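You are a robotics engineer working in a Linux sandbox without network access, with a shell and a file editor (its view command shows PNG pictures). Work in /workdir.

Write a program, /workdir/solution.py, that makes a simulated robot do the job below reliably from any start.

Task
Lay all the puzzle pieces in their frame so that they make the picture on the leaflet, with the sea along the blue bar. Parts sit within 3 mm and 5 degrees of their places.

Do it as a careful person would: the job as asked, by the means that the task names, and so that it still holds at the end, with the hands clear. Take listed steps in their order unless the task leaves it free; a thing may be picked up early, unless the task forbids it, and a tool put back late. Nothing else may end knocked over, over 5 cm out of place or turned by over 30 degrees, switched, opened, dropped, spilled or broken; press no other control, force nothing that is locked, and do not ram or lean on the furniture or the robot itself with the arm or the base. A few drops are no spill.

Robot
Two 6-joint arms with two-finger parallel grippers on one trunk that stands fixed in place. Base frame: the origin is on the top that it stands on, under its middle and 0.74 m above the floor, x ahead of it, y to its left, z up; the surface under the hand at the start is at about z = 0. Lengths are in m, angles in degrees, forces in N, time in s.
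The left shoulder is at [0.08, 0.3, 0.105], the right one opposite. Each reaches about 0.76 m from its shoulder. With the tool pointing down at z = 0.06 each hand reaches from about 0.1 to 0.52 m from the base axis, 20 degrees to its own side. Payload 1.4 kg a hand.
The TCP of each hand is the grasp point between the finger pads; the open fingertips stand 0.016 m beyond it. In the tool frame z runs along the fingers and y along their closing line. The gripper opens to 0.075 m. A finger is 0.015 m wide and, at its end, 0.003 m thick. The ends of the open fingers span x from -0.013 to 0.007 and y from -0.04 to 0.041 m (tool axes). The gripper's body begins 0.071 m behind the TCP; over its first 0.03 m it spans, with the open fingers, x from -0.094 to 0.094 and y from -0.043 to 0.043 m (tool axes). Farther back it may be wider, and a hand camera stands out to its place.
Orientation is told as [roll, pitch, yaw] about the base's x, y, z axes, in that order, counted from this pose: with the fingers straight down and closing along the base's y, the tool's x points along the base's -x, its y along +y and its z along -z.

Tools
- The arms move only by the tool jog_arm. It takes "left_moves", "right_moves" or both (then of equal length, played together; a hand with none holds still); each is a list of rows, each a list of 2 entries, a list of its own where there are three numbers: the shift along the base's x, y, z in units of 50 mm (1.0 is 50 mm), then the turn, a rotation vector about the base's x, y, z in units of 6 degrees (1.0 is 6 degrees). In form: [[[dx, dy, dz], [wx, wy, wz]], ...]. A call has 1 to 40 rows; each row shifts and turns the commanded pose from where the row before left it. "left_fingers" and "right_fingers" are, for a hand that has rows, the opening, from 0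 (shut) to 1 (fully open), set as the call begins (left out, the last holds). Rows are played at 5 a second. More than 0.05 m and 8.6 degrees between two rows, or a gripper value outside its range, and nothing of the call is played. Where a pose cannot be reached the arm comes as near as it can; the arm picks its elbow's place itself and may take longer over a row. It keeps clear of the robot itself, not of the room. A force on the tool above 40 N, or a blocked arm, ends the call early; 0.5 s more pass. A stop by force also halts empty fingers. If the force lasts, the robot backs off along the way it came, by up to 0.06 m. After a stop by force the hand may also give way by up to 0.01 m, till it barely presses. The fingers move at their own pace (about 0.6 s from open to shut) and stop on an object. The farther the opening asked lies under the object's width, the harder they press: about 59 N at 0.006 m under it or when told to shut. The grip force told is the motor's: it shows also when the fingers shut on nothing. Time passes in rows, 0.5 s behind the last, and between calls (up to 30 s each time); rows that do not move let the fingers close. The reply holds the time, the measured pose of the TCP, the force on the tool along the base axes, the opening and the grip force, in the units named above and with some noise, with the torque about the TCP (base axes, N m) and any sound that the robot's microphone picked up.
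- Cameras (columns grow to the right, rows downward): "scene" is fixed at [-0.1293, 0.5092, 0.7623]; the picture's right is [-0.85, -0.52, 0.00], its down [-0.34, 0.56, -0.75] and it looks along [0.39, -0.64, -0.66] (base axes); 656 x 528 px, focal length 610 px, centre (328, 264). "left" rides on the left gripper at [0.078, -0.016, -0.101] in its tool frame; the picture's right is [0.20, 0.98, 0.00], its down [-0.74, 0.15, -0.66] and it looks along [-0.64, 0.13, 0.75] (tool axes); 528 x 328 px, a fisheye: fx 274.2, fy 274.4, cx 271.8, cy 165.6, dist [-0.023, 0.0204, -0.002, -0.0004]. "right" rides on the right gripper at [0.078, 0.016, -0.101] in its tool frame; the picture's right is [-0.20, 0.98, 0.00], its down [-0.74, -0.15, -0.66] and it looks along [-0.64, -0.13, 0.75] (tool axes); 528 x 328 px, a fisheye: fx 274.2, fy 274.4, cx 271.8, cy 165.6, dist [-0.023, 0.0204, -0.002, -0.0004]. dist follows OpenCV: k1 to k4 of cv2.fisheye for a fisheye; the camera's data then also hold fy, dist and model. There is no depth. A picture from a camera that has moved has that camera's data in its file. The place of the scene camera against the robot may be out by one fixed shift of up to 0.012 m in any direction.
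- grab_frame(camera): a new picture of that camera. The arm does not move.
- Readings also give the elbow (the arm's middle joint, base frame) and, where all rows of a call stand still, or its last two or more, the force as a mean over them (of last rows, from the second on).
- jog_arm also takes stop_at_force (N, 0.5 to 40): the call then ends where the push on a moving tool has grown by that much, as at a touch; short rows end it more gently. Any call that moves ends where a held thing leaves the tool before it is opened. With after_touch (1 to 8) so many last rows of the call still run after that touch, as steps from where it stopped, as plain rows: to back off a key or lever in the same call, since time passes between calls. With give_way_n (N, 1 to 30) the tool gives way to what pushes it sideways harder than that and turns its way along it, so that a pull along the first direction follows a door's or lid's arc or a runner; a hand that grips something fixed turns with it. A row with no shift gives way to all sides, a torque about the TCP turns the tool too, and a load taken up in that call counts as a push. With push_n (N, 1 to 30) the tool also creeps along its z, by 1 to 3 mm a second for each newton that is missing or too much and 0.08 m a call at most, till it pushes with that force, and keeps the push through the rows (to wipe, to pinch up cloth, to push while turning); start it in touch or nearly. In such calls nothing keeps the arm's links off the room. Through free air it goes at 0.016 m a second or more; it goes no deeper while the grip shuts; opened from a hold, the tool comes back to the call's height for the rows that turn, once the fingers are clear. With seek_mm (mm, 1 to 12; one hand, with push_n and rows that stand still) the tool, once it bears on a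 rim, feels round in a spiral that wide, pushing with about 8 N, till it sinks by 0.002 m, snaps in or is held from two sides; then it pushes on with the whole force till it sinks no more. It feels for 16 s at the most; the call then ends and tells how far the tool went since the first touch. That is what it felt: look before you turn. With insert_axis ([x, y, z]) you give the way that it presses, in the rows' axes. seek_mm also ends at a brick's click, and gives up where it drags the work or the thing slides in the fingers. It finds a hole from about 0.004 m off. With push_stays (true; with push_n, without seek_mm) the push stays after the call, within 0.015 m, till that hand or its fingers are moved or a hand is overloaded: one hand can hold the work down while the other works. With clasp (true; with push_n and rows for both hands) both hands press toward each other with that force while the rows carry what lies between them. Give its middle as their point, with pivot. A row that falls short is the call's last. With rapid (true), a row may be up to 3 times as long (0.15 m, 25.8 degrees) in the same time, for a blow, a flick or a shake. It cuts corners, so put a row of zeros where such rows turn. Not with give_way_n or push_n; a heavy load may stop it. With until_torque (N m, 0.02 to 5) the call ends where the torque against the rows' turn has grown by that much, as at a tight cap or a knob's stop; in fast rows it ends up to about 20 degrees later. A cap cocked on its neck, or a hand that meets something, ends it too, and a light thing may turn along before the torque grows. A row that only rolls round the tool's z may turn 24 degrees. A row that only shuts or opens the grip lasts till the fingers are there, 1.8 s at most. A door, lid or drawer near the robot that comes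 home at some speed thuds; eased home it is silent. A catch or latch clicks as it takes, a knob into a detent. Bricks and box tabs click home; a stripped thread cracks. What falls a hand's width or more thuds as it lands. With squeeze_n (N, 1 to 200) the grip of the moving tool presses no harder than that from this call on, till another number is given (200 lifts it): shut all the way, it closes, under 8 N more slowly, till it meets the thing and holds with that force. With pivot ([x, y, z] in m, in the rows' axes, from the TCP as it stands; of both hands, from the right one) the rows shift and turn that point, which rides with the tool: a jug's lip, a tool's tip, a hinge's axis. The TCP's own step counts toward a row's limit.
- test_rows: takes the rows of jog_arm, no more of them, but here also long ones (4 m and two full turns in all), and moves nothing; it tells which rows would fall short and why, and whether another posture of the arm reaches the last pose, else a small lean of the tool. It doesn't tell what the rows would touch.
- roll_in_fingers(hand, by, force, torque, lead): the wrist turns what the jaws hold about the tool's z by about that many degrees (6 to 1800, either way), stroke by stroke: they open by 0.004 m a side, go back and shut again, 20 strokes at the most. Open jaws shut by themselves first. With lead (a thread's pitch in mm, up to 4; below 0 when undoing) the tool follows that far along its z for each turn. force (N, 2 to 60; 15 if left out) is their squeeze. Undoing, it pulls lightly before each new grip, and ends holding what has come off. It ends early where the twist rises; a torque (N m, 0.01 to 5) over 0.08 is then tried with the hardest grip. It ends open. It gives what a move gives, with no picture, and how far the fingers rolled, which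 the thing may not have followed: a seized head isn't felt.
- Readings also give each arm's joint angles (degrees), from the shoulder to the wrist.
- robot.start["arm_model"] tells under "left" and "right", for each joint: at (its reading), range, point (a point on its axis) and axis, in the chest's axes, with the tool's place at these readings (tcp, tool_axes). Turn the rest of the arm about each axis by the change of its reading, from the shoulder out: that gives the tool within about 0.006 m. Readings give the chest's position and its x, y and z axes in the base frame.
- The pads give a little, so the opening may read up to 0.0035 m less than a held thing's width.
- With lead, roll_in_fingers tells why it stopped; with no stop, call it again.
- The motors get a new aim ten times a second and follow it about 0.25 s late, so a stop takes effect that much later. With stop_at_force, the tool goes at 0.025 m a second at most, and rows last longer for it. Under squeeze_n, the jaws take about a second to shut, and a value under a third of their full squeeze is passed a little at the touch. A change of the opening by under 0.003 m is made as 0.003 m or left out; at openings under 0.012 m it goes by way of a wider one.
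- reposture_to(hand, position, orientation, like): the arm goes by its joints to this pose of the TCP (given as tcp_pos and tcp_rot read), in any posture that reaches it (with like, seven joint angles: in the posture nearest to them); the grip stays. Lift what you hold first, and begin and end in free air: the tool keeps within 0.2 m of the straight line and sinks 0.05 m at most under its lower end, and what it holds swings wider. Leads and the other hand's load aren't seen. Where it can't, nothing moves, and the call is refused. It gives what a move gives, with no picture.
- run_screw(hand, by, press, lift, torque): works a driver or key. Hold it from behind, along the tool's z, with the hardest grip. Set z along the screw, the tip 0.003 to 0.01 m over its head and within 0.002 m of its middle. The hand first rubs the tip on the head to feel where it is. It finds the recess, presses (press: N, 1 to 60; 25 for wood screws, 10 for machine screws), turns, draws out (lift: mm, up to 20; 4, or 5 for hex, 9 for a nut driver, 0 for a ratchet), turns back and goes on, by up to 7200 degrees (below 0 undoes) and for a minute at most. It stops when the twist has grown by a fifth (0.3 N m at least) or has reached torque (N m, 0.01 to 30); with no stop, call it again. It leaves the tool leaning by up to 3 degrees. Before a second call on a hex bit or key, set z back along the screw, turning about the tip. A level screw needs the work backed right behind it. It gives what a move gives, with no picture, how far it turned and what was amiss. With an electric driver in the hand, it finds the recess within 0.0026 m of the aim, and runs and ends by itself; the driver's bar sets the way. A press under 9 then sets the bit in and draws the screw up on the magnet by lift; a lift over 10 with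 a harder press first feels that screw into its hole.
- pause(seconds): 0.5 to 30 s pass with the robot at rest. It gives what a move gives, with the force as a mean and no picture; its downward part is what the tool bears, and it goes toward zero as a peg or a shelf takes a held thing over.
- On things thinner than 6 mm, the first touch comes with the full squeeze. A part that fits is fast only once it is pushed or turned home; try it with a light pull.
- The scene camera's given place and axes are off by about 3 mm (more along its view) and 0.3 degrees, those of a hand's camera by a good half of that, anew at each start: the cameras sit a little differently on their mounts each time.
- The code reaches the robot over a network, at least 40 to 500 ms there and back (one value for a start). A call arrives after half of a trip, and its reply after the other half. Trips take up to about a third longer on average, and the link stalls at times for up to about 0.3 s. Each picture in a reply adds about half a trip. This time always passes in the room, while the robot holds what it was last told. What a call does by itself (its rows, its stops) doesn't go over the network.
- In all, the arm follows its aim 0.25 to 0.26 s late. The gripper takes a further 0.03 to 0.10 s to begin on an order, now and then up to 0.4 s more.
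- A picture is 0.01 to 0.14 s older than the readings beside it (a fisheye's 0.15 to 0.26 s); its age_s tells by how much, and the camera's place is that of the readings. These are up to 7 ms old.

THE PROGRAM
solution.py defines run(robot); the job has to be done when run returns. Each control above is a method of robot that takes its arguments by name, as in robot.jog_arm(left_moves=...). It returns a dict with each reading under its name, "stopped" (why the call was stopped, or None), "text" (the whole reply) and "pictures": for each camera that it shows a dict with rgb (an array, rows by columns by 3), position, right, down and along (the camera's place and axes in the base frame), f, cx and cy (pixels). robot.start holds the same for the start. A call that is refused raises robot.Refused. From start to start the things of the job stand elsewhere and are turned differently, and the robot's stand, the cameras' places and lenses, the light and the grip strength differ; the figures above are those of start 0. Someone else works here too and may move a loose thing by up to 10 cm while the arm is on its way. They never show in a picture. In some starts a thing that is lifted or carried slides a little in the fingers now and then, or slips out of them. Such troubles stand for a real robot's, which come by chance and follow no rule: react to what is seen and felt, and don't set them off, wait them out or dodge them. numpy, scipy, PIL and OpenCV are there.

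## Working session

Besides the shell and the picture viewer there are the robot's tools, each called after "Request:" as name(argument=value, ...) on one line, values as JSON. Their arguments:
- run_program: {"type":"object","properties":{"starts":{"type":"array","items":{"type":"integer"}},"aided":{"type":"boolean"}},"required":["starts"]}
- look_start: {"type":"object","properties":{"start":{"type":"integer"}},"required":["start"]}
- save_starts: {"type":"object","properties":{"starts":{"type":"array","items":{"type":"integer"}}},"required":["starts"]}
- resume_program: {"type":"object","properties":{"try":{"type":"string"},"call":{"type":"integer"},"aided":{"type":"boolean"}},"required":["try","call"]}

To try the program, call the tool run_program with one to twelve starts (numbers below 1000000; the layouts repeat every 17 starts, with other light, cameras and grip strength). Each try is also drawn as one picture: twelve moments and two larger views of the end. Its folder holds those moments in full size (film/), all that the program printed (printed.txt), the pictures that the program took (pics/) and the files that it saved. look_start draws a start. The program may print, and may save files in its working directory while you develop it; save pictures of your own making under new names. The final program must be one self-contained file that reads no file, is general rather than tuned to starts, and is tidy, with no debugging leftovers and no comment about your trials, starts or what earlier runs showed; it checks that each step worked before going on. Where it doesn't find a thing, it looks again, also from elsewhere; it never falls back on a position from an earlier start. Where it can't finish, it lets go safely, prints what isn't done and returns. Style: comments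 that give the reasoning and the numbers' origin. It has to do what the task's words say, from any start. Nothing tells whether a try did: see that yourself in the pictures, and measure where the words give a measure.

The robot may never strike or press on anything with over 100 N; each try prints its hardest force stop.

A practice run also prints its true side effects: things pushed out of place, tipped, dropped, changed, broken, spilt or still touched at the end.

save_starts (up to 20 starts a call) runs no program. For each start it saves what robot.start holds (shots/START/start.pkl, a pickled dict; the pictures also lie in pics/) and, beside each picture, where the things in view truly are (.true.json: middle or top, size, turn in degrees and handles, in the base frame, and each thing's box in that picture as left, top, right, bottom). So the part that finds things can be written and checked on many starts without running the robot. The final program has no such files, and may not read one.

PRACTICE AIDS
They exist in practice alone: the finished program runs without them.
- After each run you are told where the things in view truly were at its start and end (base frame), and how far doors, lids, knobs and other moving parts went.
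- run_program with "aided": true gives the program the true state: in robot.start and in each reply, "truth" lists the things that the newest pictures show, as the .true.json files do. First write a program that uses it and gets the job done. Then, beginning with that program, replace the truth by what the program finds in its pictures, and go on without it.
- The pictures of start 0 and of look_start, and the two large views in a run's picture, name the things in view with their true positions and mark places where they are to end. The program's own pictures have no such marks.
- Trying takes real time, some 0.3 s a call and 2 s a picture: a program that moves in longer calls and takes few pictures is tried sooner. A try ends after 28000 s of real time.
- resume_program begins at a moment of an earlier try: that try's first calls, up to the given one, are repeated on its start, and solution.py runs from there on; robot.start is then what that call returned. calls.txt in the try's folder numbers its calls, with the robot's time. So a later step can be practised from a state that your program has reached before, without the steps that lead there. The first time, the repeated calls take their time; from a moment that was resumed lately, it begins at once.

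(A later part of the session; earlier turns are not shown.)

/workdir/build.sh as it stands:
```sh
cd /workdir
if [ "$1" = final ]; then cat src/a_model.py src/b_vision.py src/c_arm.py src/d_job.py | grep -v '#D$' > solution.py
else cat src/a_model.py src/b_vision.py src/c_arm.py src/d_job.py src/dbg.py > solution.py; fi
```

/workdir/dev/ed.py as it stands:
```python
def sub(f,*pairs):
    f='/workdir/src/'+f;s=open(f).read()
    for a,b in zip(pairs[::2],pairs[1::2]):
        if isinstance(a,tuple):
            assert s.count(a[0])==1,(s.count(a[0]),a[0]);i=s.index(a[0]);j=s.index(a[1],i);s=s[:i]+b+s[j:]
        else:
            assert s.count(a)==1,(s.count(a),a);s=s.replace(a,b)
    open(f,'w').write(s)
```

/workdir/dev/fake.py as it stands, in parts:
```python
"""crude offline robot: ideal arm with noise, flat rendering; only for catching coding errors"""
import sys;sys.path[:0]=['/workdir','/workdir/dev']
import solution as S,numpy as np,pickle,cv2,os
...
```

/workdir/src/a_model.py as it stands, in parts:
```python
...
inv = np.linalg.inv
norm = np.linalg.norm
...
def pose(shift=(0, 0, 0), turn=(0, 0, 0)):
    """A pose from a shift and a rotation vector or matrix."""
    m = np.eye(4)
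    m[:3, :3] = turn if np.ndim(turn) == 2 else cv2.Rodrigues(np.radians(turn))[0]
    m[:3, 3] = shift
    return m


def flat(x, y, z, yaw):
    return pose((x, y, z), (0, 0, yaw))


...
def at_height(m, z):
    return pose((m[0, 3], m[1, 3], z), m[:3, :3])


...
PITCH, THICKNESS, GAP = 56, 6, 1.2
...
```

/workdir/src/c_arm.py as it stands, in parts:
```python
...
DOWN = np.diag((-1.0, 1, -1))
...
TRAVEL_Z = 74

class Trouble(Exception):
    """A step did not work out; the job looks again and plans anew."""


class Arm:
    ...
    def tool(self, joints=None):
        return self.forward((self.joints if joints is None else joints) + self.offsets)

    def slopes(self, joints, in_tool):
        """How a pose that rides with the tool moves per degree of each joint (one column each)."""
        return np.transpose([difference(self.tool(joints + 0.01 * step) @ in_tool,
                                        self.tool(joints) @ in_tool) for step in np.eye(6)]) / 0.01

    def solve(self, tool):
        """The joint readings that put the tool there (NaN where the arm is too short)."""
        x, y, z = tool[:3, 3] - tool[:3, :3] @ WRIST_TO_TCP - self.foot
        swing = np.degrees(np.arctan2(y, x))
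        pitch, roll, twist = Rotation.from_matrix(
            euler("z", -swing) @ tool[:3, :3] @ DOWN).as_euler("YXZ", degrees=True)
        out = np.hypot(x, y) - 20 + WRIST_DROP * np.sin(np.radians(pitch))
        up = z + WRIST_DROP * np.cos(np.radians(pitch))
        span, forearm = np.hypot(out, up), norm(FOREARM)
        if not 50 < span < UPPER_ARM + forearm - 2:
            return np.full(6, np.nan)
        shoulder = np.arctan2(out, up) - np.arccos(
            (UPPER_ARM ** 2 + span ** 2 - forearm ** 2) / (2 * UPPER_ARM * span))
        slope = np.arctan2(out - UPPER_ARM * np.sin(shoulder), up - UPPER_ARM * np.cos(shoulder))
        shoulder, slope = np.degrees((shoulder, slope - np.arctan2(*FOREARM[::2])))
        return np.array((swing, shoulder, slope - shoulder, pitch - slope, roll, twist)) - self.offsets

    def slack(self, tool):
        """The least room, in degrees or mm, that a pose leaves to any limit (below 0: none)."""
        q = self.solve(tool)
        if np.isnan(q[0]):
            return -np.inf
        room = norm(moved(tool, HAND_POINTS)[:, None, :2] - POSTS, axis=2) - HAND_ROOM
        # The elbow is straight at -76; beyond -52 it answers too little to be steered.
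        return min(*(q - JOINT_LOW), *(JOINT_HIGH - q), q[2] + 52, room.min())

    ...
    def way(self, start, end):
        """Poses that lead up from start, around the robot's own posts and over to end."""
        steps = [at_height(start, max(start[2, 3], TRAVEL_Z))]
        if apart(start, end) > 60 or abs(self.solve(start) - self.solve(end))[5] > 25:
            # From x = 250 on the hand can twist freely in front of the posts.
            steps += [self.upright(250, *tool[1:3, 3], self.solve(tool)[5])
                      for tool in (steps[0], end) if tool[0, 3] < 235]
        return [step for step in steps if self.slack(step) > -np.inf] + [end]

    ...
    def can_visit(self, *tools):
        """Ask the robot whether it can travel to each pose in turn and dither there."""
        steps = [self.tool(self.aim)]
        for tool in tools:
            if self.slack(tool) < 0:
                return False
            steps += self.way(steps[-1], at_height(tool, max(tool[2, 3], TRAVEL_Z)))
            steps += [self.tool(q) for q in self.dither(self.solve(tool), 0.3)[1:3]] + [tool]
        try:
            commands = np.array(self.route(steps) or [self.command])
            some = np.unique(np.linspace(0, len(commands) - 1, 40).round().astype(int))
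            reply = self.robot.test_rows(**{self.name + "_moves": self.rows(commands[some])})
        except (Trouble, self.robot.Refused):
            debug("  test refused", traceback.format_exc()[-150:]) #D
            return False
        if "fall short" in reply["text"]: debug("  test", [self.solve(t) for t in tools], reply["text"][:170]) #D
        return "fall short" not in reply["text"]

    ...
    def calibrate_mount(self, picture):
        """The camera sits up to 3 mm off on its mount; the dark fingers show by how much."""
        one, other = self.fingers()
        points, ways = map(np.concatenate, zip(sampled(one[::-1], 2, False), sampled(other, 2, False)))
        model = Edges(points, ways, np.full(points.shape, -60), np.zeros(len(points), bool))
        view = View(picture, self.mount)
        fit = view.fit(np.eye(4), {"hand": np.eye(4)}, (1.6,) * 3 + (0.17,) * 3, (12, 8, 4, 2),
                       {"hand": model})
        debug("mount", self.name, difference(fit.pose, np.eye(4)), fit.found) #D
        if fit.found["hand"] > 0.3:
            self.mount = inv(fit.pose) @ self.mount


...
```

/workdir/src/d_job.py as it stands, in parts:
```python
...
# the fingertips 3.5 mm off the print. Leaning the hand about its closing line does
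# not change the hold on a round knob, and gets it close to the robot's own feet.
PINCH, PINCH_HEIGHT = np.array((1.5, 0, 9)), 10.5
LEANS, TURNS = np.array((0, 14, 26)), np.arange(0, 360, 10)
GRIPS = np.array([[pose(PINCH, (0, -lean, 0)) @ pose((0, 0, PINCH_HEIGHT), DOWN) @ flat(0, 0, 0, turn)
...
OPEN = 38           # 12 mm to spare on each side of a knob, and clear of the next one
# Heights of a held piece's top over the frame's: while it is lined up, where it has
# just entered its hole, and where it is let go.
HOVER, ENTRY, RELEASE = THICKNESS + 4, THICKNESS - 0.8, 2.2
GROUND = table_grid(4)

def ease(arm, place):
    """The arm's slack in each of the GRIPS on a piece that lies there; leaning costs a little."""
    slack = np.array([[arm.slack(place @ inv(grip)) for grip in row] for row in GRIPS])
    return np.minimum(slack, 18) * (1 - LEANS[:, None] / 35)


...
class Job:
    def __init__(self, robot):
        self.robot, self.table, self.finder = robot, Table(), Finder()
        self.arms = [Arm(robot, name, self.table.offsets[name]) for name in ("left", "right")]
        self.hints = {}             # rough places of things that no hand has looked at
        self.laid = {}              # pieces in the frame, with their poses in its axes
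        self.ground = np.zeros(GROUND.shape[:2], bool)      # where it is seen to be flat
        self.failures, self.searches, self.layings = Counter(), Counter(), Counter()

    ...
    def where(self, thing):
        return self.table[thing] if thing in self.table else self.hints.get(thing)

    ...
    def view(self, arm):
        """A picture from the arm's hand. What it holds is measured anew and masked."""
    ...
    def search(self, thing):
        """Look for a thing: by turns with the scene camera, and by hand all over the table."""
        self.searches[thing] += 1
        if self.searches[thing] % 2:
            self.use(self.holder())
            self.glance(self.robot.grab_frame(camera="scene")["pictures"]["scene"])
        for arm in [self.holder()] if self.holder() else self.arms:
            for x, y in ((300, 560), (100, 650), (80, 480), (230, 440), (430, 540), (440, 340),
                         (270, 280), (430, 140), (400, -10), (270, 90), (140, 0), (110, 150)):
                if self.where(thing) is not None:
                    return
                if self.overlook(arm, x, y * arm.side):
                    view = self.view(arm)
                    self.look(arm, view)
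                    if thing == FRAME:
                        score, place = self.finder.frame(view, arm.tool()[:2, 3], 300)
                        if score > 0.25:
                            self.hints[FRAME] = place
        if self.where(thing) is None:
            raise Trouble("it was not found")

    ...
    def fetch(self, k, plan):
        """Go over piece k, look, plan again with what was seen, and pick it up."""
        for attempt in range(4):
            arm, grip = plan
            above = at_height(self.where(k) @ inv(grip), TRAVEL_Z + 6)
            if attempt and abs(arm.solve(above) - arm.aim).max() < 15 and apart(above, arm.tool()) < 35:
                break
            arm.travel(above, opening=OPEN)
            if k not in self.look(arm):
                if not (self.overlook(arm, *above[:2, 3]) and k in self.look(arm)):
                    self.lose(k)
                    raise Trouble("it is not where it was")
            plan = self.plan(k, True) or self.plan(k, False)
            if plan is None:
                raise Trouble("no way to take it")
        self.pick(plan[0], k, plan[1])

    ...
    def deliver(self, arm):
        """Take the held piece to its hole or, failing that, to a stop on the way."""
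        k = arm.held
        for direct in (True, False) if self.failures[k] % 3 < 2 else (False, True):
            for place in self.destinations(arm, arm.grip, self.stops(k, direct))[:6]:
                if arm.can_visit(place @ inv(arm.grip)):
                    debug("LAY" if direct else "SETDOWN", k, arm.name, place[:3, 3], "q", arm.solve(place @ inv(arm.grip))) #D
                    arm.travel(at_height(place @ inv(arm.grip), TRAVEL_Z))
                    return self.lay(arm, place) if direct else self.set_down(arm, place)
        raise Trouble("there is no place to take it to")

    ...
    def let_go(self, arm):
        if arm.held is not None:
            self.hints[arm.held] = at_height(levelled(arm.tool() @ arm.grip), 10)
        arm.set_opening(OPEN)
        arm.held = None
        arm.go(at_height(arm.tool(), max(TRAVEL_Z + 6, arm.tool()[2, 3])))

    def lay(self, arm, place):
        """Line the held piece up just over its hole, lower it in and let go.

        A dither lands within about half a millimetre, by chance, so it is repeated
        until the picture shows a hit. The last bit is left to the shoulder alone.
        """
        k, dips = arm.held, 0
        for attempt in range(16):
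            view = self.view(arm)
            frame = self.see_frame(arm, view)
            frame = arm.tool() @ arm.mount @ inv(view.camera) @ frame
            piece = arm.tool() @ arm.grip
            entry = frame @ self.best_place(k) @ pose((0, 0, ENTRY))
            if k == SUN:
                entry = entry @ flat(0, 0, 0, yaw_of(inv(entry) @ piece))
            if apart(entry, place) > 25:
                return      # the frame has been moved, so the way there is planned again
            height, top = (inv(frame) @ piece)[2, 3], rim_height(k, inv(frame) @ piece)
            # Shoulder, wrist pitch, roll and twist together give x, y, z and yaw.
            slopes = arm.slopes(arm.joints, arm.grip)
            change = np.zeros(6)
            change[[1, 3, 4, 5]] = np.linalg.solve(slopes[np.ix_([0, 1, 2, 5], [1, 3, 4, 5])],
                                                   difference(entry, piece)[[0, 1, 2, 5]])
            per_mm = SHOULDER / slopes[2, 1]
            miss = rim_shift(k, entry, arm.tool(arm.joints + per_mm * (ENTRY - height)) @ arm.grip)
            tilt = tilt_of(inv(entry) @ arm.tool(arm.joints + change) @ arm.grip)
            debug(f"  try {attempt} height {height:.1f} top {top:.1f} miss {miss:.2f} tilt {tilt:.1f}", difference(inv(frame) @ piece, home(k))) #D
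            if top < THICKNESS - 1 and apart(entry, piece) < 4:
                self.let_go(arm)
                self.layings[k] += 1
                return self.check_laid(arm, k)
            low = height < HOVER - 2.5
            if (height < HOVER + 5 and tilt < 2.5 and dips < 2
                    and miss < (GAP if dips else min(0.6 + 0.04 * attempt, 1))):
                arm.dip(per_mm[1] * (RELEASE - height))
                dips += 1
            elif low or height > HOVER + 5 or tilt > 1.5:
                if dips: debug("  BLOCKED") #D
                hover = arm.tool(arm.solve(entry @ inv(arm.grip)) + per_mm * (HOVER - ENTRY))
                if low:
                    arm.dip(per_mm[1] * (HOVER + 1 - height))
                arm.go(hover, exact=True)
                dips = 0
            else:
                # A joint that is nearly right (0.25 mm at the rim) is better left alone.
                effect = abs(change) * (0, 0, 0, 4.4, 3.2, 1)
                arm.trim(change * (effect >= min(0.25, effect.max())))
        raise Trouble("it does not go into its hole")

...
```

```bash
cd /workdir; sed -i 's/^                       {"hand": model})/                       models={"hand": model})/' src/c_arm.py; bash build.sh; timeout 560 python dev/fake.py 4 > /tmp/o.txt 2>&1; head -24 /tmp/o.txt | cut -c1-170; grep -vE '^\[[0-9 ]+\]   ' /tmp/o.txt | tail -n +3| grep -v laid, | tail -42 | cut -c1-130
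```

```text
 mount left [-1.28 -2.31  0.44  0.15  0.03 -0.11] {'hand': np.float64(0.8356164383561644)}
 mount right [-3.34 -0.24  0.7  -0.11 -0.    0.08] {'hand': np.float64(0.8493150684931506)}
[0 0] mount left [-1.28 -2.31  0.44  0.15  0.03 -0.11] {'hand': np.float64(0.8356164383561644)}
[0 0] mount right [-3.34 -0.24  0.7  -0.11 -0.    0.08] {'hand': np.float64(0.8493150684931506)}
[1 4]   go l [200. 520. 120.] err [-0.13  0.17 -0.18  0.01  0.03 -0.02] dq [ 0.02  0.02  0.02 -0.03  0.03 -0.04] 
[3 9]   go r [ 243.62 -183.57  120.  ] err [-1.16  0.12  0.26  0.04  0.33 -0.02] dq [ 0.02  0.04 -0.06  0.32  0.15 -0.04] 
[4 9]   frame [ 256.2  -255.43   14.33] [-91.35   1.19   0.74   1.     1.  ] [0.12 0.08 0.11]
[6 14]   go r [105.08 154.07  80.  ] err [ 0.04 -0.22 -0.21 -0.05  0.05 -0.06] dq [-0.02 -0.    0.06  0.01  0.04 -0.03] 
[7 14]   look 0:0.98 off [ 0.   -0.13  0.17 -1.03 -0.56 -0.  ]
[8 14] PICK 0 right [117.72 142.04  10.69] q [ 76.77  39.4  -16.81 -21.59   0.56 -99.07] lean 0
[9 20]   go r [119.11 141.47  30.69] err [ 0.21  0.07  0.32  0.09 -0.04 -0.02] dq [-0.02 -0.08  0.07 -0.08 -0.02  0.  ] X
[10 20]   knob miss [ 0.2  -0.17  1.12] 0.98
[12 21] LAY 0 right [ 208.36 -170.67   14.  ] q [ 40.53  -2.39  37.96 -34.53   0.67  -1.89]
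[13 28]   go r [ 209.71 -169.62   74.  ] err [ 1.11  0.48 -0.16  0.1  -0.33  0.03] dq [ 0.02 -0.04  0.02 -0.29 -0.14  0.01] 
[14 28]   grip 0 [-0.01  0.04  0.01 -0.    0.13  0.08] [ 1.68  0.02 20.63] 0.99 11.7
[14 28]   frame [ 263.07 -257.58   14.59] [-91.34   0.08   0.55   1.     1.  ] [0.08 0.14 0.13]
[14 28]   best place [0.16 0.16 0.  ] room 1.28
[14 28]   try 0 height 38.5 top 38.7 miss 11.54 tilt 8.4 [-2.24  0.46 38.48  0.26 -0.05 -0.05]
[15 32]   go r [ 213.98 -168.42   44.85] err [-0.04  0.01 -0.1   0.04 -0.01 -0.04] dq [-0.01 -0.02  0.04 -0.04  0.02 -0.03] X
[16 32]   grip 0 [ 0.  0. -0.  0. -0.  0.] [ 1.69  0.02 20.62] 0.99 11.7
[16 32]   frame [ 265.52 -255.4    14.09] [-91.2    0.01   0.45   1.     1.  ] [0.1  0.22 0.21]
[16 32]   best place [0.16 0.16 0.  ] room 1.28
[16 32]   try 1 height 10.0 top 11.1 miss 0.11 tilt 0.1 [-1.26  1.72  9.98  1.16  1.08 -0.04]
[17 34]   dip 2.45 dq [ 0.  0.  0. -0. -0. -0.]
[794 943] PICK 2 right [227.18  27.91  12.06] q [ 69.57  25.67   3.68 -28.39   0.61  70.31] lean 0
[798 950] SETDOWN 2 right [228.  28.   8.] q [ 69.39  26.03   4.05 -29.06   0.75  70.5 ]
[808 959] PICK 2 right [227.26  28.36  12.07] q [ 69.58  25.77   3.53 -28.34   0.61  70.28] lean 0
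[812 966] SETDOWN 2 right [228.  28.   8.] q [ 69.41  25.94   4.08 -29.08   0.75  70.47]
[822 975] PICK 2 right [227.22  28.46  12.09] q [ 69.59  25.79   3.5  -28.33   0.61  70.25] lean 0
[826 982] SETDOWN 2 right [228.  28.   8.] q [ 69.46  25.83   4.15 -29.16   0.73  70.41]
[836 991] PICK 2 right [227.24  28.3   12.09] q [ 69.58  25.76   3.54 -28.34   0.6   70.25] lean 0
[840 998] SETDOWN 2 right [228.  28.   8.] q [ 69.49  25.87   4.13 -29.13   0.6   70.35]
[850 1007] PICK 2 right [227.14  28.14  12.01] q [ 69.59  25.73   3.62 -28.38   0.61  70.28] lean 0
[854 1014] SETDOWN 2 right [228.  28.   8.] q [ 69.45  25.95   4.07 -29.07   0.64  70.43]
[864 1023] PICK 2 right [227.11  27.88  12.02] q [ 69.58  25.67   3.7  -28.4    0.61  70.31] lean 0
[868 1030] SETDOWN 2 right [228.  28.   8.] q [ 69.37  26.04   4.09 -29.1    0.72  70.53]
[878 1039] PICK 2 right [226.99  27.86  12.07] q [ 69.6   25.65   3.72 -28.4    0.61  70.31] lean 0
[882 1046] SETDOWN 2 right [228.  28.   8.] q [ 69.42  25.91   4.15 -29.15   0.67  70.49]
[892 1055] PICK 2 right [227.07  28.08  12.03] q [ 69.6   25.71   3.64 -28.38   0.61  70.25] lean 0
[896 1062] SETDOWN 2 right [228.  28.   8.] q [ 69.39  25.88   4.18 -29.19   0.74  70.47]
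[906 1071] PICK 2 right [227.17  28.33  12.11] q [ 69.6   25.76   3.55 -28.34   0.61  70.29] lean 0
[910 1078] SETDOWN 2 right [228.  28.   8.] q [ 69.47  25.85   4.15 -29.14   0.56  70.38]
[920 1087] PICK 2 right [227.06  28.07  12.07] q [ 69.6   25.7    3.64 -28.38   0.61  70.27] lean 0
[924 1094] SETDOWN 2 right [228.  28.   8.] q [ 69.46  25.82   4.26 -29.29   0.63  70.37]
[934 1103] PICK 2 right [227.03  28.02  12.04] q [ 69.6   25.69   3.66 -28.39   0.61  70.27] lean 0
[938 1110] SETDOWN 2 right [228.  28.   8.] q [ 69.48  25.99   4.12 -29.14   0.52  70.38]
[948 1119] PICK 2 right [227.1   28.68  12.04] q [ 69.63  25.82   3.47 -28.32   0.61  70.3 ] lean 0
[952 1126] SETDOWN 2 right [228.  28.   8.] q [ 69.42  25.9    4.13 -29.12   0.65  70.48]
[962 1135] PICK 2 right [227.14  28.57  12.02] q [ 69.62  25.81   3.5  -28.34   0.61  70.27] lean 0
[966 1142] SETDOWN 2 right [228.  28.   8.] q [ 69.4   25.9    4.14 -29.14   0.73  70.49]
[976 1151] PICK 2 right [226.9   27.99  12.09] q [ 69.62  25.68   3.67 -28.38   0.6   70.22] lean 0
[980 1158] SETDOWN 2 right [228.  28.   8.] q [ 69.45  25.87   4.16 -29.17   0.64  70.4 ]
[990 1167] PICK 2 right [227.03  27.98  12.04] q [ 69.6   25.68   3.68 -28.39   0.6   70.29] lean 0
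[994 1174] SETDOWN 2 right [228.  28.   8.] q [ 69.44  25.87   4.23 -29.26   0.71  70.46]
[1004 1183] PICK 2 right [227.2   28.35  12.05] q [ 69.59  25.77   3.54 -28.35   0.6   70.26] lean 0
[1008 1190] SETDOWN 2 right [228.  28.   8.] q [ 69.44  26.04   3.97 -28.96   0.61  70.42]
[1018 1199] PICK 2 right [226.82  27.81  12.08] q [ 69.62  25.63   3.74 -28.41   0.61  70.25] lean 0
[1022 1206] SETDOWN 2 right [228.  28.   8.] q [ 69.5   25.87   4.21 -29.23   0.58  70.39]
[1032 1215] PICK 2 right [226.91  27.95  12.13] q [ 69.62  25.66   3.68 -28.38   0.61  70.25] lean 0
[1036 1222] SETDOWN 2 right [228.  28.   8.] q [ 69.43  25.92   4.05 -29.04   0.67  70.42]
[1046 1231] PICK 2 right [227.1   28.37  12.12] q [ 69.61  25.76   3.54 -28.34   0.61  70.27] lean 0
[1050 1238] SETDOWN 2 right [228.  28.   8.] q [ 69.42  25.89   4.08 -29.06   0.68  70.48]
[1060 1247] PICK 2 right [226.95  27.69  11.96] q [ 69.6   25.62   3.79 -28.44   0.61  70.31] lean 0
not done: pieces [2, 3, 4, 5, 6, 7, 8, 9, 10, 11, 12] are not laid
real 116.41529273986816 cpu 146.666042276 calls 1065 clock 1265.4000000000856
[np.float64(1.4), np.float64(1.9), np.float64(238.2), np.float64(231.2), np.float64(284.3), np.float64(233.9), np.float64(290.9), 
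```

```bash
cd /workdir; grep -n -m1 -A14 "PICK 2" /tmp/o.txt | cut -c1-170; grep -c test /tmp/o.txt; grep -vE '^\[[0-9 ]+\]   ' /tmp/o.txt | head -16 | cut -c1-130
```

```text
60:[42 69] PICK 2 right [214.24  36.48  12.55] q [ 58.23  22.19   8.75 -29.94   0.64 -94.58] lean 0
61-[43 75]   go r [215.45  35.59  32.55] err [-0.04  0.1   0.11  0.04 -0.02  0.01] dq [ 0.01 -0.03  0.02 -0.03  0.01  0.  ] X
62-[44 75]   knob miss [-0.16  0.04  0.83] 0.98
63-[46 76] LAY 2 right [ 209.58 -281.55   14.  ] q [ 18.21 -17.4   50.2  -31.73   0.61  40.43]
64-[47 83]   go r [ 210.29 -280.4    74.  ] err [-0.2   0.07 -0.16  0.02  0.06  0.09] dq [0.03 0.01 0.04 0.01 0.03 0.06] 
65-[48 83]   grip 2 [ 0.05  0.04 -0.11  0.01  0.04 -0.01] [ 1.38  0.04 20.22] 0.9 11.7
66-[48 83]   frame [ 266.15 -254.67   13.95] [-91.23   0.06   0.64   0.99   0.95] [0.06 0.08 0.12]
67-[48 83]   best place [ 0.78 -0.26  0.36] room 0.34
68-[48 83]   try 0 height 39.6 top 39.6 miss 19.52 tilt 11.9 [ 0.07 -0.3  39.6  -0.01  0.01  0.1 ]
69-[49 88]   go r [ 212.4  -280.31   44.33] err [-0.06 -0.13 -0.07 -0.04 -0.02 -0.02] dq [ 0.   -0.02  0.03 -0.02 -0.04 -0.02] X
70-[50 88]   grip 2 [-0.01 -0.    0.01 -0.01 -0.05  0.01] [ 1.37  0.04 20.23] 0.92 11.7
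71-[50 88]   frame [ 266.22 -254.63   13.9 ] [-91.24   0.09   0.61   1.     0.96] [0.06 0.09 0.11]
72-[50 88]   best place [ 0.78 -0.26  0.36] room 0.34
73-[50 88]   try 1 height 10.0 top 11.5 miss 0.17 tilt 0.1 [-0.07  2.66 10.02  2.08  0.76  0.34]
74-[51 90]   dip 3.43 dq [-0.   0.1 -0.   0.   0.  -0. ]
0
 mount left [-1.28 -2.31  0.44  0.15  0.03 -0.11] {'hand': np.float64(0.8356164383561644)}
 mount right [-3.34 -0.24  0.7  -0.11 -0.    0.08] {'hand': np.float64(0.8493150684931506)}
[0 0] mount left [-1.28 -2.31  0.44  0.15  0.03 -0.11] {'hand': np.float64(0.8356164383561644)}
[0 0] mount right [-3.34 -0.24  0.7  -0.11 -0.    0.08] {'hand': np.float64(0.8493150684931506)}
[8 14] PICK 0 right [117.72 142.04  10.69] q [ 76.77  39.4  -16.81 -21.59   0.56 -99.07] lean 0
[12 21] LAY 0 right [ 208.36 -170.67   14.  ] q [ 40.53  -2.39  37.96 -34.53   0.67  -1.89]
piece 0 laid, 1.5 mm from its place
[25 42] PICK 1 right [ 352.24 -542.92   12.9 ] q [-37.7   35.23 -11.2  -23.01   0.61  18.34] lean 0
[29 50] LAY 1 right [ 210.53 -225.75   14.  ] q [ 18.6  -11.45  45.87 -33.24   0.39 -30.07]
piece 1 laid, 1.8 mm from its place
[42 69] PICK 2 right [214.24  36.48  12.55] q [ 58.23  22.19   8.75 -29.94   0.64 -94.58] lean 0
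[46 76] LAY 2 right [ 209.58 -281.55   14.  ] q [ 18.21 -17.4   50.2  -31.73   0.61  40.43]
piece 2: it does not lie right
[61 98] PICK 2 right [ 207.54 -282.86   13.72] q [ 16.09 -16.83  50.08 -32.25   0.63  32.76] lean 0
[65 105] LAY 2 right [ 209.85 -281.43   14.  ] q [ 16.11 -16.29  49.52 -32.31   0.79  32.5 ]
piece 2: it does not lie right
```

```bash
cd /workdir; python - <<'E'
import sys;sys.path.insert(0,'/workdir/dev')
from ed import sub
sub('d_job.py',("# Heights of a held piece's top","GROUND = "),'''HOVER = THICKNESS + 4       # height of a piece's top over the frame's while it is lined up
''',
"(True, False) if self.failures[k] % 3 < 2 else (False, True)","(False, True) if self.awkward else (True, False)",
"        self.failures, self.searches","        self.awkward = False        # the held piece would not go in as it is gripped now\n        self.failures, self.searches",
"        arm.held = None\n","        arm.held, self.awkward = None, False\n",
'        raise Trouble("it does not go into its hole")','        self.awkward = True\n        raise Trouble("it does not go into its hole")',
("        k, dips = arm.held, 0\n","            view = self.view(arm)"),'''        k, dips = arm.held, 0
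        # The shoulder's arc slants, the more the nearer the hole is. The piece is let
        # go once it has drifted 0.9 mm inside the hole, and is aimed for half way.
        slant = arm.slopes(arm.solve(place @ inv(arm.grip)), arm.grip)[:3, 1]
        release = THICKNESS - np.clip(0.9 * abs(slant[2]) / norm(slant[:2]), 1.7, 4)
        level = (THICKNESS + release) / 2
        for attempt in range(16):
''',
"pose((0, 0, ENTRY))","pose((0, 0, level))","(ENTRY - height)","(level - height)","(RELEASE - height)","(release - height)","(HOVER - ENTRY)","(HOVER - level)",
"if top < THICKNESS - 1 and apart","if max(height + 1, top + 0.3) < THICKNESS and apart")
E
bash build.sh; (timeout 560 python dev/fake.py 4 > /tmp/o.txt 2>&1 &  timeout 560 python dev/fake.py 16 > /tmp/o2.txt 2>&1; wait); for f in o o2; do grep -vE '^\[[0-9 ]+\] +(go|grip|frame|best|try|dip|look|knob|laid\?|trim|PICK|LAY)' /tmp/$f.txt | tail -n +5 | cut -c1-150 | tail -25; done
```

```text
piece 0 laid, 0.5 mm from its place
piece 1 laid, 0.8 mm from its place
piece 2 laid, 0.9 mm from its place
piece 3 laid, 0.5 mm from its place
piece 4 laid, 0.5 mm from its place
piece 5 laid, 0.5 mm from its place
piece 6 laid, 0.6 mm from its place
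piece 7 laid, 0.3 mm from its place
piece 8 laid, 0.8 mm from its place
piece 9 laid, 0.3 mm from its place
piece 11 laid, 0.6 mm from its place
piece 10 laid, 0.8 mm from its place
piece 12 laid, 0.7 mm from its place
the puzzle is laid
real 80.06269836425781 cpu 82.384179095 calls 244 clock 412.9999999999894
[np.float64(0.4), np.float64(0.9), np.float64(1.0), np.float64(1.0), np.float64(0.6), np.float64(0.7), np.float64(0.5), np.float64(0.7), np.float64(0.
    raise Trouble(f"the {self.name} arm does not reach")
solution.Trouble: the right arm does not reach

[205 363]   test refused le "/workdir/solution.py", line 655, in route
    raise Trouble(f"the {self.name} arm does not reach")
solution.Trouble: the right arm does not reach

[209 377]   test refused le "/workdir/solution.py", line 655, in route
    raise Trouble(f"the {self.name} arm does not reach")
solution.Trouble: the right arm does not reach

[213 392]   test refused le "/workdir/solution.py", line 655, in route
    raise Trouble(f"the {self.name} arm does not reach")
solution.Trouble: the right arm does not reach

[219 406] SETDOWN 6 left [260. -28.   8.] q [-56.77  37.51 -13.76 -24.2    0.5   16.22]
piece 6 laid, 0.8 mm from its place
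[243 448]   test refused le "/workdir/solution.py", line 655, in route
    raise Trouble(f"the {self.name} arm does not reach")
solution.Trouble: the right arm does not reach

piece 12 laid, 0.8 mm from its place
the puzzle is laid
real 82.57339453697205 cpu 83.725947827 calls 276 clock 502.99999999998533
[np.float64(0.6), np.float64(0.2), np.float64(0.5), np.float64(0.3), np.float64(0.5), np.float64(0.6), np.float64(0.9), np.float64(0.1), np.float64(1.
```

```bash
cd /workdir; python - <<'E'
import sys;sys.path.insert(0,'/workdir/dev')
from ed import sub
sub('c_arm.py',("        pitch, roll, twist = Rotation","        out = np.hypot"),'''        wrist = flat(0, 0, 0, -swing)[:3, :3] @ tool[:3, :3] @ DOWN
        pitch, roll, twist = np.degrees(np.arctan2(
            (wrist[0, 2], -wrist[1, 2], wrist[1, 0]), (wrist[2, 2], norm(wrist[1, :2]), wrist[1, 1])))
''',
'''        q = self.solve(tool)
        if np.isnan(q[0]):
''','''        q, lifted = self.solve(tool), self.solve(raised(tool))
        if np.isnan(q[0] + lifted[0]):
''',
"q[2] + 52, room.min())","q[2] + 52, lifted[2] + 60, room.min())",
'''class Trouble(Exception):''','''def raised(tool):
    return at_height(tool, max(tool[2, 3], TRAVEL_Z))


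class Trouble(Exception):''',
"at_height(start, max(start[2, 3], TRAVEL_Z))","raised(start)","self.way(steps[-1], at_height(tool, max(tool[2, 3], TRAVEL_Z)))","self.way(steps[-1], raised(tool))")
sub('d_job.py',"(0, 14, 26)","(0, 14, 26, -20)","(1 - LEANS[:, None] / 35)","(1 - abs(LEANS[:, None] - 2) / 35)",
"gets it close to the robot's own feet.","gets it closer in or farther out.",
"at_height(self.where(k) @ inv(grip), TRAVEL_Z + 6)","raised(self.where(k) @ inv(grip))",
"at_height(place @ inv(arm.grip), TRAVEL_Z)","raised(place @ inv(arm.grip))",
"at_height(arm.tool(), max(TRAVEL_Z + 6, arm.tool()[2, 3]))","raised(arm.tool())")
E
bash build.sh
```

```text
(no output)
```

Request:
run_program(starts=[4,7,14])

```text
start 4: the program ran to its end; ended at 879 s after 427 calls; force stops 0; side effects: none; picture: runs/008_start4/film.png
truly, at the start (base frame, m): puzzle frame middle [0.266, -0.25, 0.007], turned -90.0 degrees; puzzle piece middle [0.112, 0.141, 0.012], turned -151.0 degrees; puzzle piece middle [0.359, -0.531, 0.018], turned -98.0 degrees; puzzle piece middle [0.213, 0.034, 0.018], turned 175.0 degrees; puzzle piece middle [0.286, -0.558, 0.018], turned 88.0 degrees; puzzle piece middle [0.312, -0.442, 0.018], turned -3.0 degrees; puzzle piece middle [0.214, -0.454, 0.018], turned 3.0 degrees; puzzle piece middle [0.397, -0.027, 0.018], turned 166.0 degrees; puzzle piece middle [0.306, -0.058, 0.018], turned -4.0 degrees; puzzle piece middle [0.306, 0.04, 0.018], turned -6.0 degrees; puzzle piece middle [0.202, -0.638, 0.018], turned 2.0 degrees; puzzle piece middle [0.044, -0.469, 0.012], turned 58.0 degrees; puzzle piece middle [0.202, -0.058, 0.018], turned 0.0 degrees; round sun piece middle [0.34, 0.131, 0.018], turned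 -78.0 degrees; second puzzle tray middle [0.306, -0.54, 0.006], turned -90.0 degrees; first puzzle tray middle [0.306, 0.04, 0.006], turned -90.0 degrees
truly, at the end (base frame, m): puzzle frame middle [0.266, -0.25, 0.007], turned -90.0 degrees; puzzle piece middle [0.219, -0.167, 0.02], turned -90.0 degrees; puzzle piece middle [0.211, -0.216, 0.02], turned -90.0 degrees; puzzle piece middle [0.217, -0.273, 0.02], turned -90.0 degrees; puzzle piece middle [0.211, -0.329, 0.02], turned -90.0 degrees; puzzle piece middle [0.273, -0.173, 0.02], turned -90.0 degrees; puzzle piece middle [0.261, -0.229, 0.02], turned -90.0 degrees; puzzle piece middle [0.273, -0.285, 0.02], turned -90.0 degrees; puzzle piece middle [0.261, -0.334, 0.02], turned -90.0 degrees; puzzle piece middle [0.323, -0.167, 0.02], turned -90.0 degrees; puzzle piece middle [0.317, -0.216, 0.02], turned -90.0 degrees; puzzle piece middle [0.322, -0.272, 0.02], turned -90.0 degrees; puzzle piece middle [0.316, -0.328, 0.02], turned -91.0 degrees; round sun piece middle [0.295, -0.306, 0.02], turned -166.0 degrees; second puzzle tray middle [0.306, -0.54, 0.006], turned -90.0 degrees
17] 
[417 860]   frame [ 272.38 -249.56   14.03] [-89.34   0.98   0.71   0.94   0.87] [0.09 0.11 0.16]
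[417 860]   laid? 0 [ 0.66  0.1  -0.33] [ 0.93  0.89  0.91 -0.47  0.03]
[417 860]   laid? 1 [ 1.01 -0.61  0.07] [ 0.92  0.79  0.64 -1.19  0.43]
[417 860]   laid? 2 [ 0.82  0.03 -1.02] [ 0.79  0.8   0.75 -1.07  0.16]
[417 860]   laid? 3 [ 0.62 -0.63  0.09] [ 0.52  0.57  0.55 -0.34  0.47]
[417 860]   laid? 4 [ 0.72 -0.57 -0.31] [ 0.74  0.9   0.89 -1.04 -0.6 ]
[417 860]   laid? 5 [ 1.21 -1.29 -0.37] [ 0.41  0.88  0.93 -3.16 -2.69]
[417 860]   laid? 6 [ 0.95 -0.57 -0.09] [0.08 0.91 0.91 0.49 0.58]
[417 860]   laid? 7 [ 0.3  -0.88 -0.01] [0. 0. 0. 0. 0.]
[417 860]   laid? 8 [ 0.84 -0.31 -0.04] [ 0.91  0.96  0.99 -2.74 -2.52]
[417 860]   laid? 9 [ 1.36 -1.   -0.09] [ 0.69  0.95  0.92 -2.27 -1.74]
[417 860]   laid? 10 [ 1.31 -0.92  0.27] [0.09 0.96 0.82 0.54 0.62]
[417 860]   laid? 11 [ 0.29 -1.   -0.61] [0. 0. 0. 0. 0.]
[417 860]   laid? 12 [ 0.17 -0.    0.  ] [0. 0. 0. 0. 0.]
[419 865]   go r [ 274.33 -247.75  120.  ] err [-2.56 -2.53  0.49 -0.65 -0.09 -0.37] dq [-0.15 -0.72  0.33  0.32 -0.65 -0.22] 
[420 865]   frame [ 273.71 -250.01   14.23] [-89.72   0.28   0.56   0.91   0.91] [0.11 0.23 0.13]
[420 865]   laid? 3 [ 1.34 -0.46  0.4 ] [ 0.54  0.73  0.72 -0.68 -0.14]
[420 865]   laid? 5 [ 1.   -0.9   0.02] [ 0.93  0.97  0.98 -1.62 -1.22]
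[420 865]   laid? 6 [ 1.05 -0.39  0.16] [ 0.82  0.89  0.92 -2.32 -1.98]
[420 865]   laid? 7 [ 0.02 -1.18 -1.05] [ 0.5   0.81  0.82 -1.5  -1.07]
[420 865]   laid? 10 [ 0.59 -0.64  0.32] [ 0.9   0.85  0.9  -1.99 -1.01]
[420 865]   laid? 11 [ 0.06 -0.97 -0.45] [ 0.98  0.88  0.91 -0.77 -0.14]
[420 865]   laid? 12 [ 0.56 -0.22 -0.  ] [ 0.76  0.84  0.94 -1.69 -1.64]
[422 869]   go r [ 195.42 -143.19  120.  ] err [ 1.48 -0.86  3.92 -0.03 -0.67 -0.28] dq [-0.09 -0.37 -0.69  0.55 -0.43 -0.19] 
[423 869]   frame [ 271.9  -249.58   13.91] [-89.56   0.99   0.71   0.85   0.84] [0.11 0.15 0.23]
[423 869]   laid? 7 [ 0.06 -1.2  -0.81] [0. 0. 0. 0. 0.]
[425 874]   go r [ 230.96 -312.08  120.  ] err [-1.81 -2.8  -0.6  -0.77 -0.02  0.34] dq [-0.34 -0.39  0.25 -0.13 -0.72  0.68] 
[426 874]   frame [ 273.72 -249.94   14.46] [-89.48   0.26   0.46   0.93   0.91] [0.18 0.18 0.28]
[426 874]   laid? 7 [ 0.3  -0.99  0.1 ] [ 0.96  0.92  0.93 -1.95 -1.57]
[427 879]   go r [ 200. -520.  120.] err [-2.91 -2.14 -0.13 -0.74  0.71  0.06] dq [-0.12 -0.17  0.18 -0.26 -1.    0.19] 
the puzzle is laid
real 930.6791794300079 cpu 57.386538586 calls 427 clock 879.2

start 7: the program ran to its end; ended at 903 s after 437 calls; force stops 0; side effects: none; picture: runs/008_start7/film.png
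truly, at the start (base frame, m): puzzle frame middle [0.316, 0.25, 0.007], turned -90.0 degrees; puzzle piece middle [0.109, 0.543, 0.012], turned 57.0 degrees; puzzle piece middle [0.47, -0.006, 0.018], turned 174.0 degrees; puzzle piece middle [0.262, 0.615, 0.018], turned -175.0 degrees; puzzle piece middle [0.357, -0.049, 0.018], turned -6.0 degrees; puzzle piece middle [0.369, 0.048, 0.018], turned -3.0 degrees; puzzle piece middle [0.271, 0.037, 0.018], turned 3.0 degrees; puzzle piece middle [0.461, 0.534, 0.018], turned -91.0 degrees; puzzle piece middle [0.356, 0.442, 0.018], turned -4.0 degrees; puzzle piece middle [0.356, 0.54, 0.018], turned -6.0 degrees; puzzle piece middle [0.258, -0.147, 0.018], turned 2.0 degrees; puzzle piece middle [0.121, -0.093, 0.012], turned 106.0 degrees; puzzle piece middle [0.252, 0.442, 0.018], turned 0.0 degrees; round sun piece middle [0.427, 0.627, 0.018], turned -144.0 degrees; first puzzle tray middle [0.356, 0.54, 0.006], turned -90.0 degrees; second puzzle tray middle [0.363, -0.049, 0.006], turned -90.0 degrees
truly, at the end (base frame, m): puzzle frame middle [0.316, 0.25, 0.007], turned -90.0 degrees; puzzle piece middle [0.268, 0.335, 0.02], turned -90.0 degrees; puzzle piece middle [0.261, 0.285, 0.02], turned -90.0 degrees; puzzle piece middle [0.267, 0.228, 0.02], turned -90.0 degrees; puzzle piece middle [0.262, 0.172, 0.02], turned -89.0 degrees; puzzle piece middle [0.324, 0.328, 0.02], turned -90.0 degrees; puzzle piece middle [0.311, 0.272, 0.02], turned -90.0 degrees; puzzle piece middle [0.324, 0.216, 0.02], turned -89.0 degrees; puzzle piece middle [0.312, 0.166, 0.02], turned -90.0 degrees; puzzle piece middle [0.374, 0.334, 0.02], turned -90.0 degrees; puzzle piece middle [0.367, 0.284, 0.02], turned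 -90.0 degrees; puzzle piece middle [0.373, 0.228, 0.02], turned -90.0 degrees; puzzle piece middle [0.368, 0.172, 0.02], turned -90.0 degrees; round sun piece middle [0.345, 0.195, 0.02], turned 155.0 degrees; first puzzle tray middle [0.356, 0.54, 0.006], turned -90.0 degrees; box of coloured card middle [-0.005, -0.58, 0.029], turned -180.0 degrees
 0.86 [263.44 227.82   8.45]
[427 876]   frame [318.97 263.67  14.07] [-88.2    0.56   0.69   0.85   0.84] [0.12 0.13 0.19]
[427 876]   laid? 0 [-0.32 -0.58 -0.2 ] [ 0.93  0.95  0.95 -1.68 -0.86]
[427 876]   laid? 1 [ 0.35 -0.46 -0.03] [ 0.9   0.79  0.6  -1.36  0.59]
[427 876]   laid? 2 [ 0.18  0.02 -0.33] [ 0.87  0.69  0.65 -2.91 -0.88]
[427 876]   laid? 3 [-0.03  1.06  1.05] [ 0.5   0.63  0.74 -2.2  -1.19]
[427 876]   laid? 4 [ 0.25 -0.2  -0.24] [ 0.73  0.89  0.91 -2.62 -2.28]
[427 876]   laid? 5 [ 0.75 -0.84 -0.67] [0.5  0.73 0.83 0.64 1.44]
[427 876]   laid? 6 [ 0.37 -0.37  1.36] [ 0.28  0.9   0.89 -1.48 -1.13]
[427 876]   laid? 7 [0.2  0.26 0.43] [ 0.  0.  0. -0. -0.]
[427 876]   laid? 8 [ 0.23 -0.11 -0.21] [ 0.88  0.93  0.96 -2.82 -2.74]
[427 876]   laid? 9 [ 1.34 -0.7  -0.39] [ 0.37  1.    0.99 -0.75 -0.28]
[427 876]   laid? 10 [ 0.49 -0.17 -0.12] [ 0.  0.  0. -0. -0.]
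[427 876]   laid? 11 [ 0.29  0.01 -0.15] [ 0.  0.  0. -0. -0.]
[427 876]   laid? 12 [-0.21 -0.56 -0.  ] [ 0.  0.  0. -0. -0.]
[429 889]   go l [337.06 264.79 120.  ] err [-4.27 -2.56  0.62 -0.21  0.14  0.11] dq [-0.61 -0.65  0.48  0.25 -0.24  0.72] 
[430 889]   frame [321.75 262.82  14.12] [-88.15   0.37   0.55   0.85   0.89] [0.11 0.24 0.14]
[430 889]   laid? 3 [0.74 0.61 1.2 ] [ 0.85  0.83  0.9  -2.93 -2.01]
[430 889]   laid? 6 [ 0.34 -0.45  0.56] [ 0.81  0.88  0.92 -1.77 -0.41]
[430 889]   laid? 7 [0.49 0.55 0.58] [ 0.29  0.83  0.89 -1.36 -0.64]
[430 889]   laid? 9 [ 0.71 -0.4  -0.33] [ 0.77  0.96  0.97 -2.55 -1.14]
[430 889]   laid? 10 [ 0.67 -0.34 -0.28] [ 0.88  0.86  0.85 -2.29 -1.17]
[430 889]   laid? 11 [ 0.2  -0.06 -0.14] [ 0.85  0.87  0.88 -1.58 -1.34]
[430 889]   laid? 12 [-0.25 -0.98 -0.  ] [ 0.52  0.91  0.9  -0.49 -0.44]
[432 892]   go l [264.84 380.03 120.  ] err [-1.37  0.37 -2.6   0.36  0.19 -0.29] dq [-0.14 -0.21  0.82 -0.49  0.39 -0.15] 
[433 892]   frame [318.29 265.46  13.37] [-88.2    0.92   0.66   0.82   0.84] [0.1  0.16 0.3 ]
[433 892]   laid? 7 [0.2  0.26 0.43] [ 0.  0.  0. -0. -0.]
[435 895]   go l [298.44 257.34 120.  ] err [-0.25 -0.46 -1.11 -0.29  0.17  0.21] dq [ 0.11  0.08  0.13 -0.15 -0.33  0.1 ] 
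[436 895]   frame [321.96 262.03  14.1 ] [-88.16   0.45   0.53   0.83   0.89] [0.12 0.23 0.14]
[436 895]   laid? 7 [0.41 0.24 0.19] [ 0.74  0.8   0.87 -2.25 -1.67]
[437 902]   go l [200. 520. 120.] err [ 0.97  0.87 -2.34  0.09  0.85  0.54] dq [-0.4   0.65 -0.14 -0.12  0.76  0.94] 
the puzzle is laid
real 1062.92369556427 cpu 115.330234446 calls 437 clock 902.5

start 14: the program ran to its end; ended at 1801 s after 1570 calls; force stops 0; side effects: pz sun is still touched; picture: runs/008_start14/film.png
truly, at the start (base frame, m): puzzle frame middle [0.316, 0.15, 0.007], turned -90.0 degrees; puzzle piece middle [0.098, 0.43, 0.012], turned -162.0 degrees; puzzle piece middle [0.42, -0.11, 0.018], turned -24.0 degrees; puzzle piece middle [0.274, 0.442, 0.018], turned 175.0 degrees; puzzle piece middle [0.418, -0.222, 0.018], turned 158.0 degrees; puzzle piece middle [0.48, 0.062, 0.012], turned 3.0 degrees; puzzle piece middle [0.264, -0.054, 0.018], turned 3.0 degrees; puzzle piece middle [0.467, 0.535, 0.018], turned 104.0 degrees; puzzle piece middle [0.476, 0.152, 0.012], turned -103.0 degrees; puzzle piece middle [0.367, 0.448, 0.018], turned -6.0 degrees; puzzle piece middle [0.282, -0.18, 0.018], turned -80.0 degrees; puzzle piece middle [0.04, -0.151, 0.012], turned -84.0 degrees; puzzle piece middle [0.263, 0.351, 0.018], turned 0.0 degrees; round sun piece middle [0.445, 0.415, 0.018], turned -94.0 degrees; first puzzle tray middle [0.367, 0.448, 0.006], turned -90.0 degrees; second puzzle tray middle [0.356, -0.14, 0.006], turned -90.0 degrees
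truly, at the end (base frame, m): puzzle frame middle [0.316, 0.15, 0.007], turned -90.0 degrees; puzzle piece middle [0.269, 0.234, 0.02], turned -90.0 degrees; puzzle piece middle [0.268, 0.128, 0.02], turned -91.0 degrees; puzzle piece middle [0.261, 0.072, 0.02], turned -90.0 degrees; puzzle piece middle [0.323, 0.229, 0.02], turned -90.0 degrees; puzzle piece middle [0.324, 0.116, 0.02], turned -91.0 degrees; puzzle piece middle [0.31, 0.067, 0.02], turned -90.0 degrees; puzzle piece middle [0.373, 0.234, 0.02], turned -89.0 degrees; puzzle piece middle [0.368, 0.185, 0.02], turned -89.0 degrees; puzzle piece middle [0.04, -0.151, 0.012], turned -84.0 degrees; puzzle piece middle [0.367, 0.072, 0.02], turned -90.0 degrees; round sun piece middle [0.442, 0.415, 0.038], turned -90.0 degrees; first puzzle tray middle [0.367, 0.448, 0.006], turned -90.0 degrees; box of coloured card middle [-0.005, -0.68, 0.029], turned -180.0 degrees; puzzle leaflet middle [0.636, 0.15, 0.133], turned -90.0 degrees; second puzzle tray middle [0.356, -0.14, 0.006], turned -90.0 degrees
truly, parts that move: stapler arm turns from 0 (shut) to 9 (open) degrees: -0 at the start, -0 to -0 on the way, -0 at the end
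ure of the arm reaches the last pose)
[1565 1780]   test [array([-49.99,  29.39,   1.75, -29.77,  -7.51,  89.33])] left hand would fall short: row 2 (row 2: joint 4 at its end (1 is at the shoulder); short by 0.004 m and 0.0 degrees; another posture of the arm reaches the last pose)
[1566 1780]   test [array([-69.7 ,  26.15,   6.69, -35.16,   8.42, -90.96])] left hand would fall short: row 2, 3, 4 (row 2: joint 4 at its end (1 is at the shoulder); short by 0.004 m and 0.0 degrees; another posture of the arm reaches the last p
[1567 1780]   test [array([-69.69,  28.98,   2.38, -32.27,   8.62, -80.88])] left hand would fall short: row 2, 3, 4 (row 2: joint 4 at its end (1 is at the shoulder); short by 0.004 m and 0.0 degrees; another posture of the arm reaches the last p
[1568 1780]   test [array([-69.4 ,  31.84,  -2.09, -29.27,   8.58, -71.07])] left hand would fall short: row 2, 3, 4 (row 2: joint 4 at its end (1 is at the shoulder); short by 0.004 m and 0.0 degrees; another posture of the arm reaches the last p
[1569 1780]   test [array([-68.84,  34.67,  -6.61, -26.25,   8.31, -61.54])] left hand would fall short: row 2 (row 2: joint 4 at its end (1 is at the shoulder); short by 0.004 m and 0.0 degrees; another posture of the arm reaches the last pose)
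piece 12: there is no place to take it to
[1570 1801] STOP None ['left hand out of reach, approached as far as the arm can: row 3 (row 3: joint 4 at its end (1 is at the shoulder); short by 0.015 m and 1.0 degrees)']
Traceback (most recent call last):
  File "solution.py", line 1411, in run
    try: _run(REC)
         ~~~~^^^^^
  File "solution.py", line 1386, in run
    job.finish()
    ~~~~~~~~~~^^
  File "solution.py", line 1380, in finish
    arm.park()
    ~~~~~~~~^^
  File "solution.py", line 746, in park
    self.travel(self.upright(200, 520 * self.side, 120, 0))
    ~~~~~~~~~~~^^^^^^^^^^^^^^^^^^^^^^^^^^^^^^^^^^^^^^^^^^^^
  File "solution.py", line 696, in travel
    self.go(*self.way(self.tool(self.aim), tool), opening=opening)
    ~~~~~~~^^^^^^^^^^^^^^^^^^^^^^^^^^^^^^^^^^^^^^^^^^^^^^^^^^^^^^^
  File "solution.py", line 680, in go
    self.play(commands + (self.dither(aim + self.bias) if exact else []), opening)
    ~~~~~~~~~^^^^^^^^^^^^^^^^^^^^^^^^^^^^^^^^^^^^^^^^^^^^^^^^^^^^^^^^^^^^^^^^^^^^^
  File "solution.py", line 630, in play
    raise Trouble(f"the {self.name} arm stopped short")
<run_path>.Trouble: the left arm stopped short

real 2161.547609806061 cpu 312.082307328 calls 1570 clock 1801.0
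```

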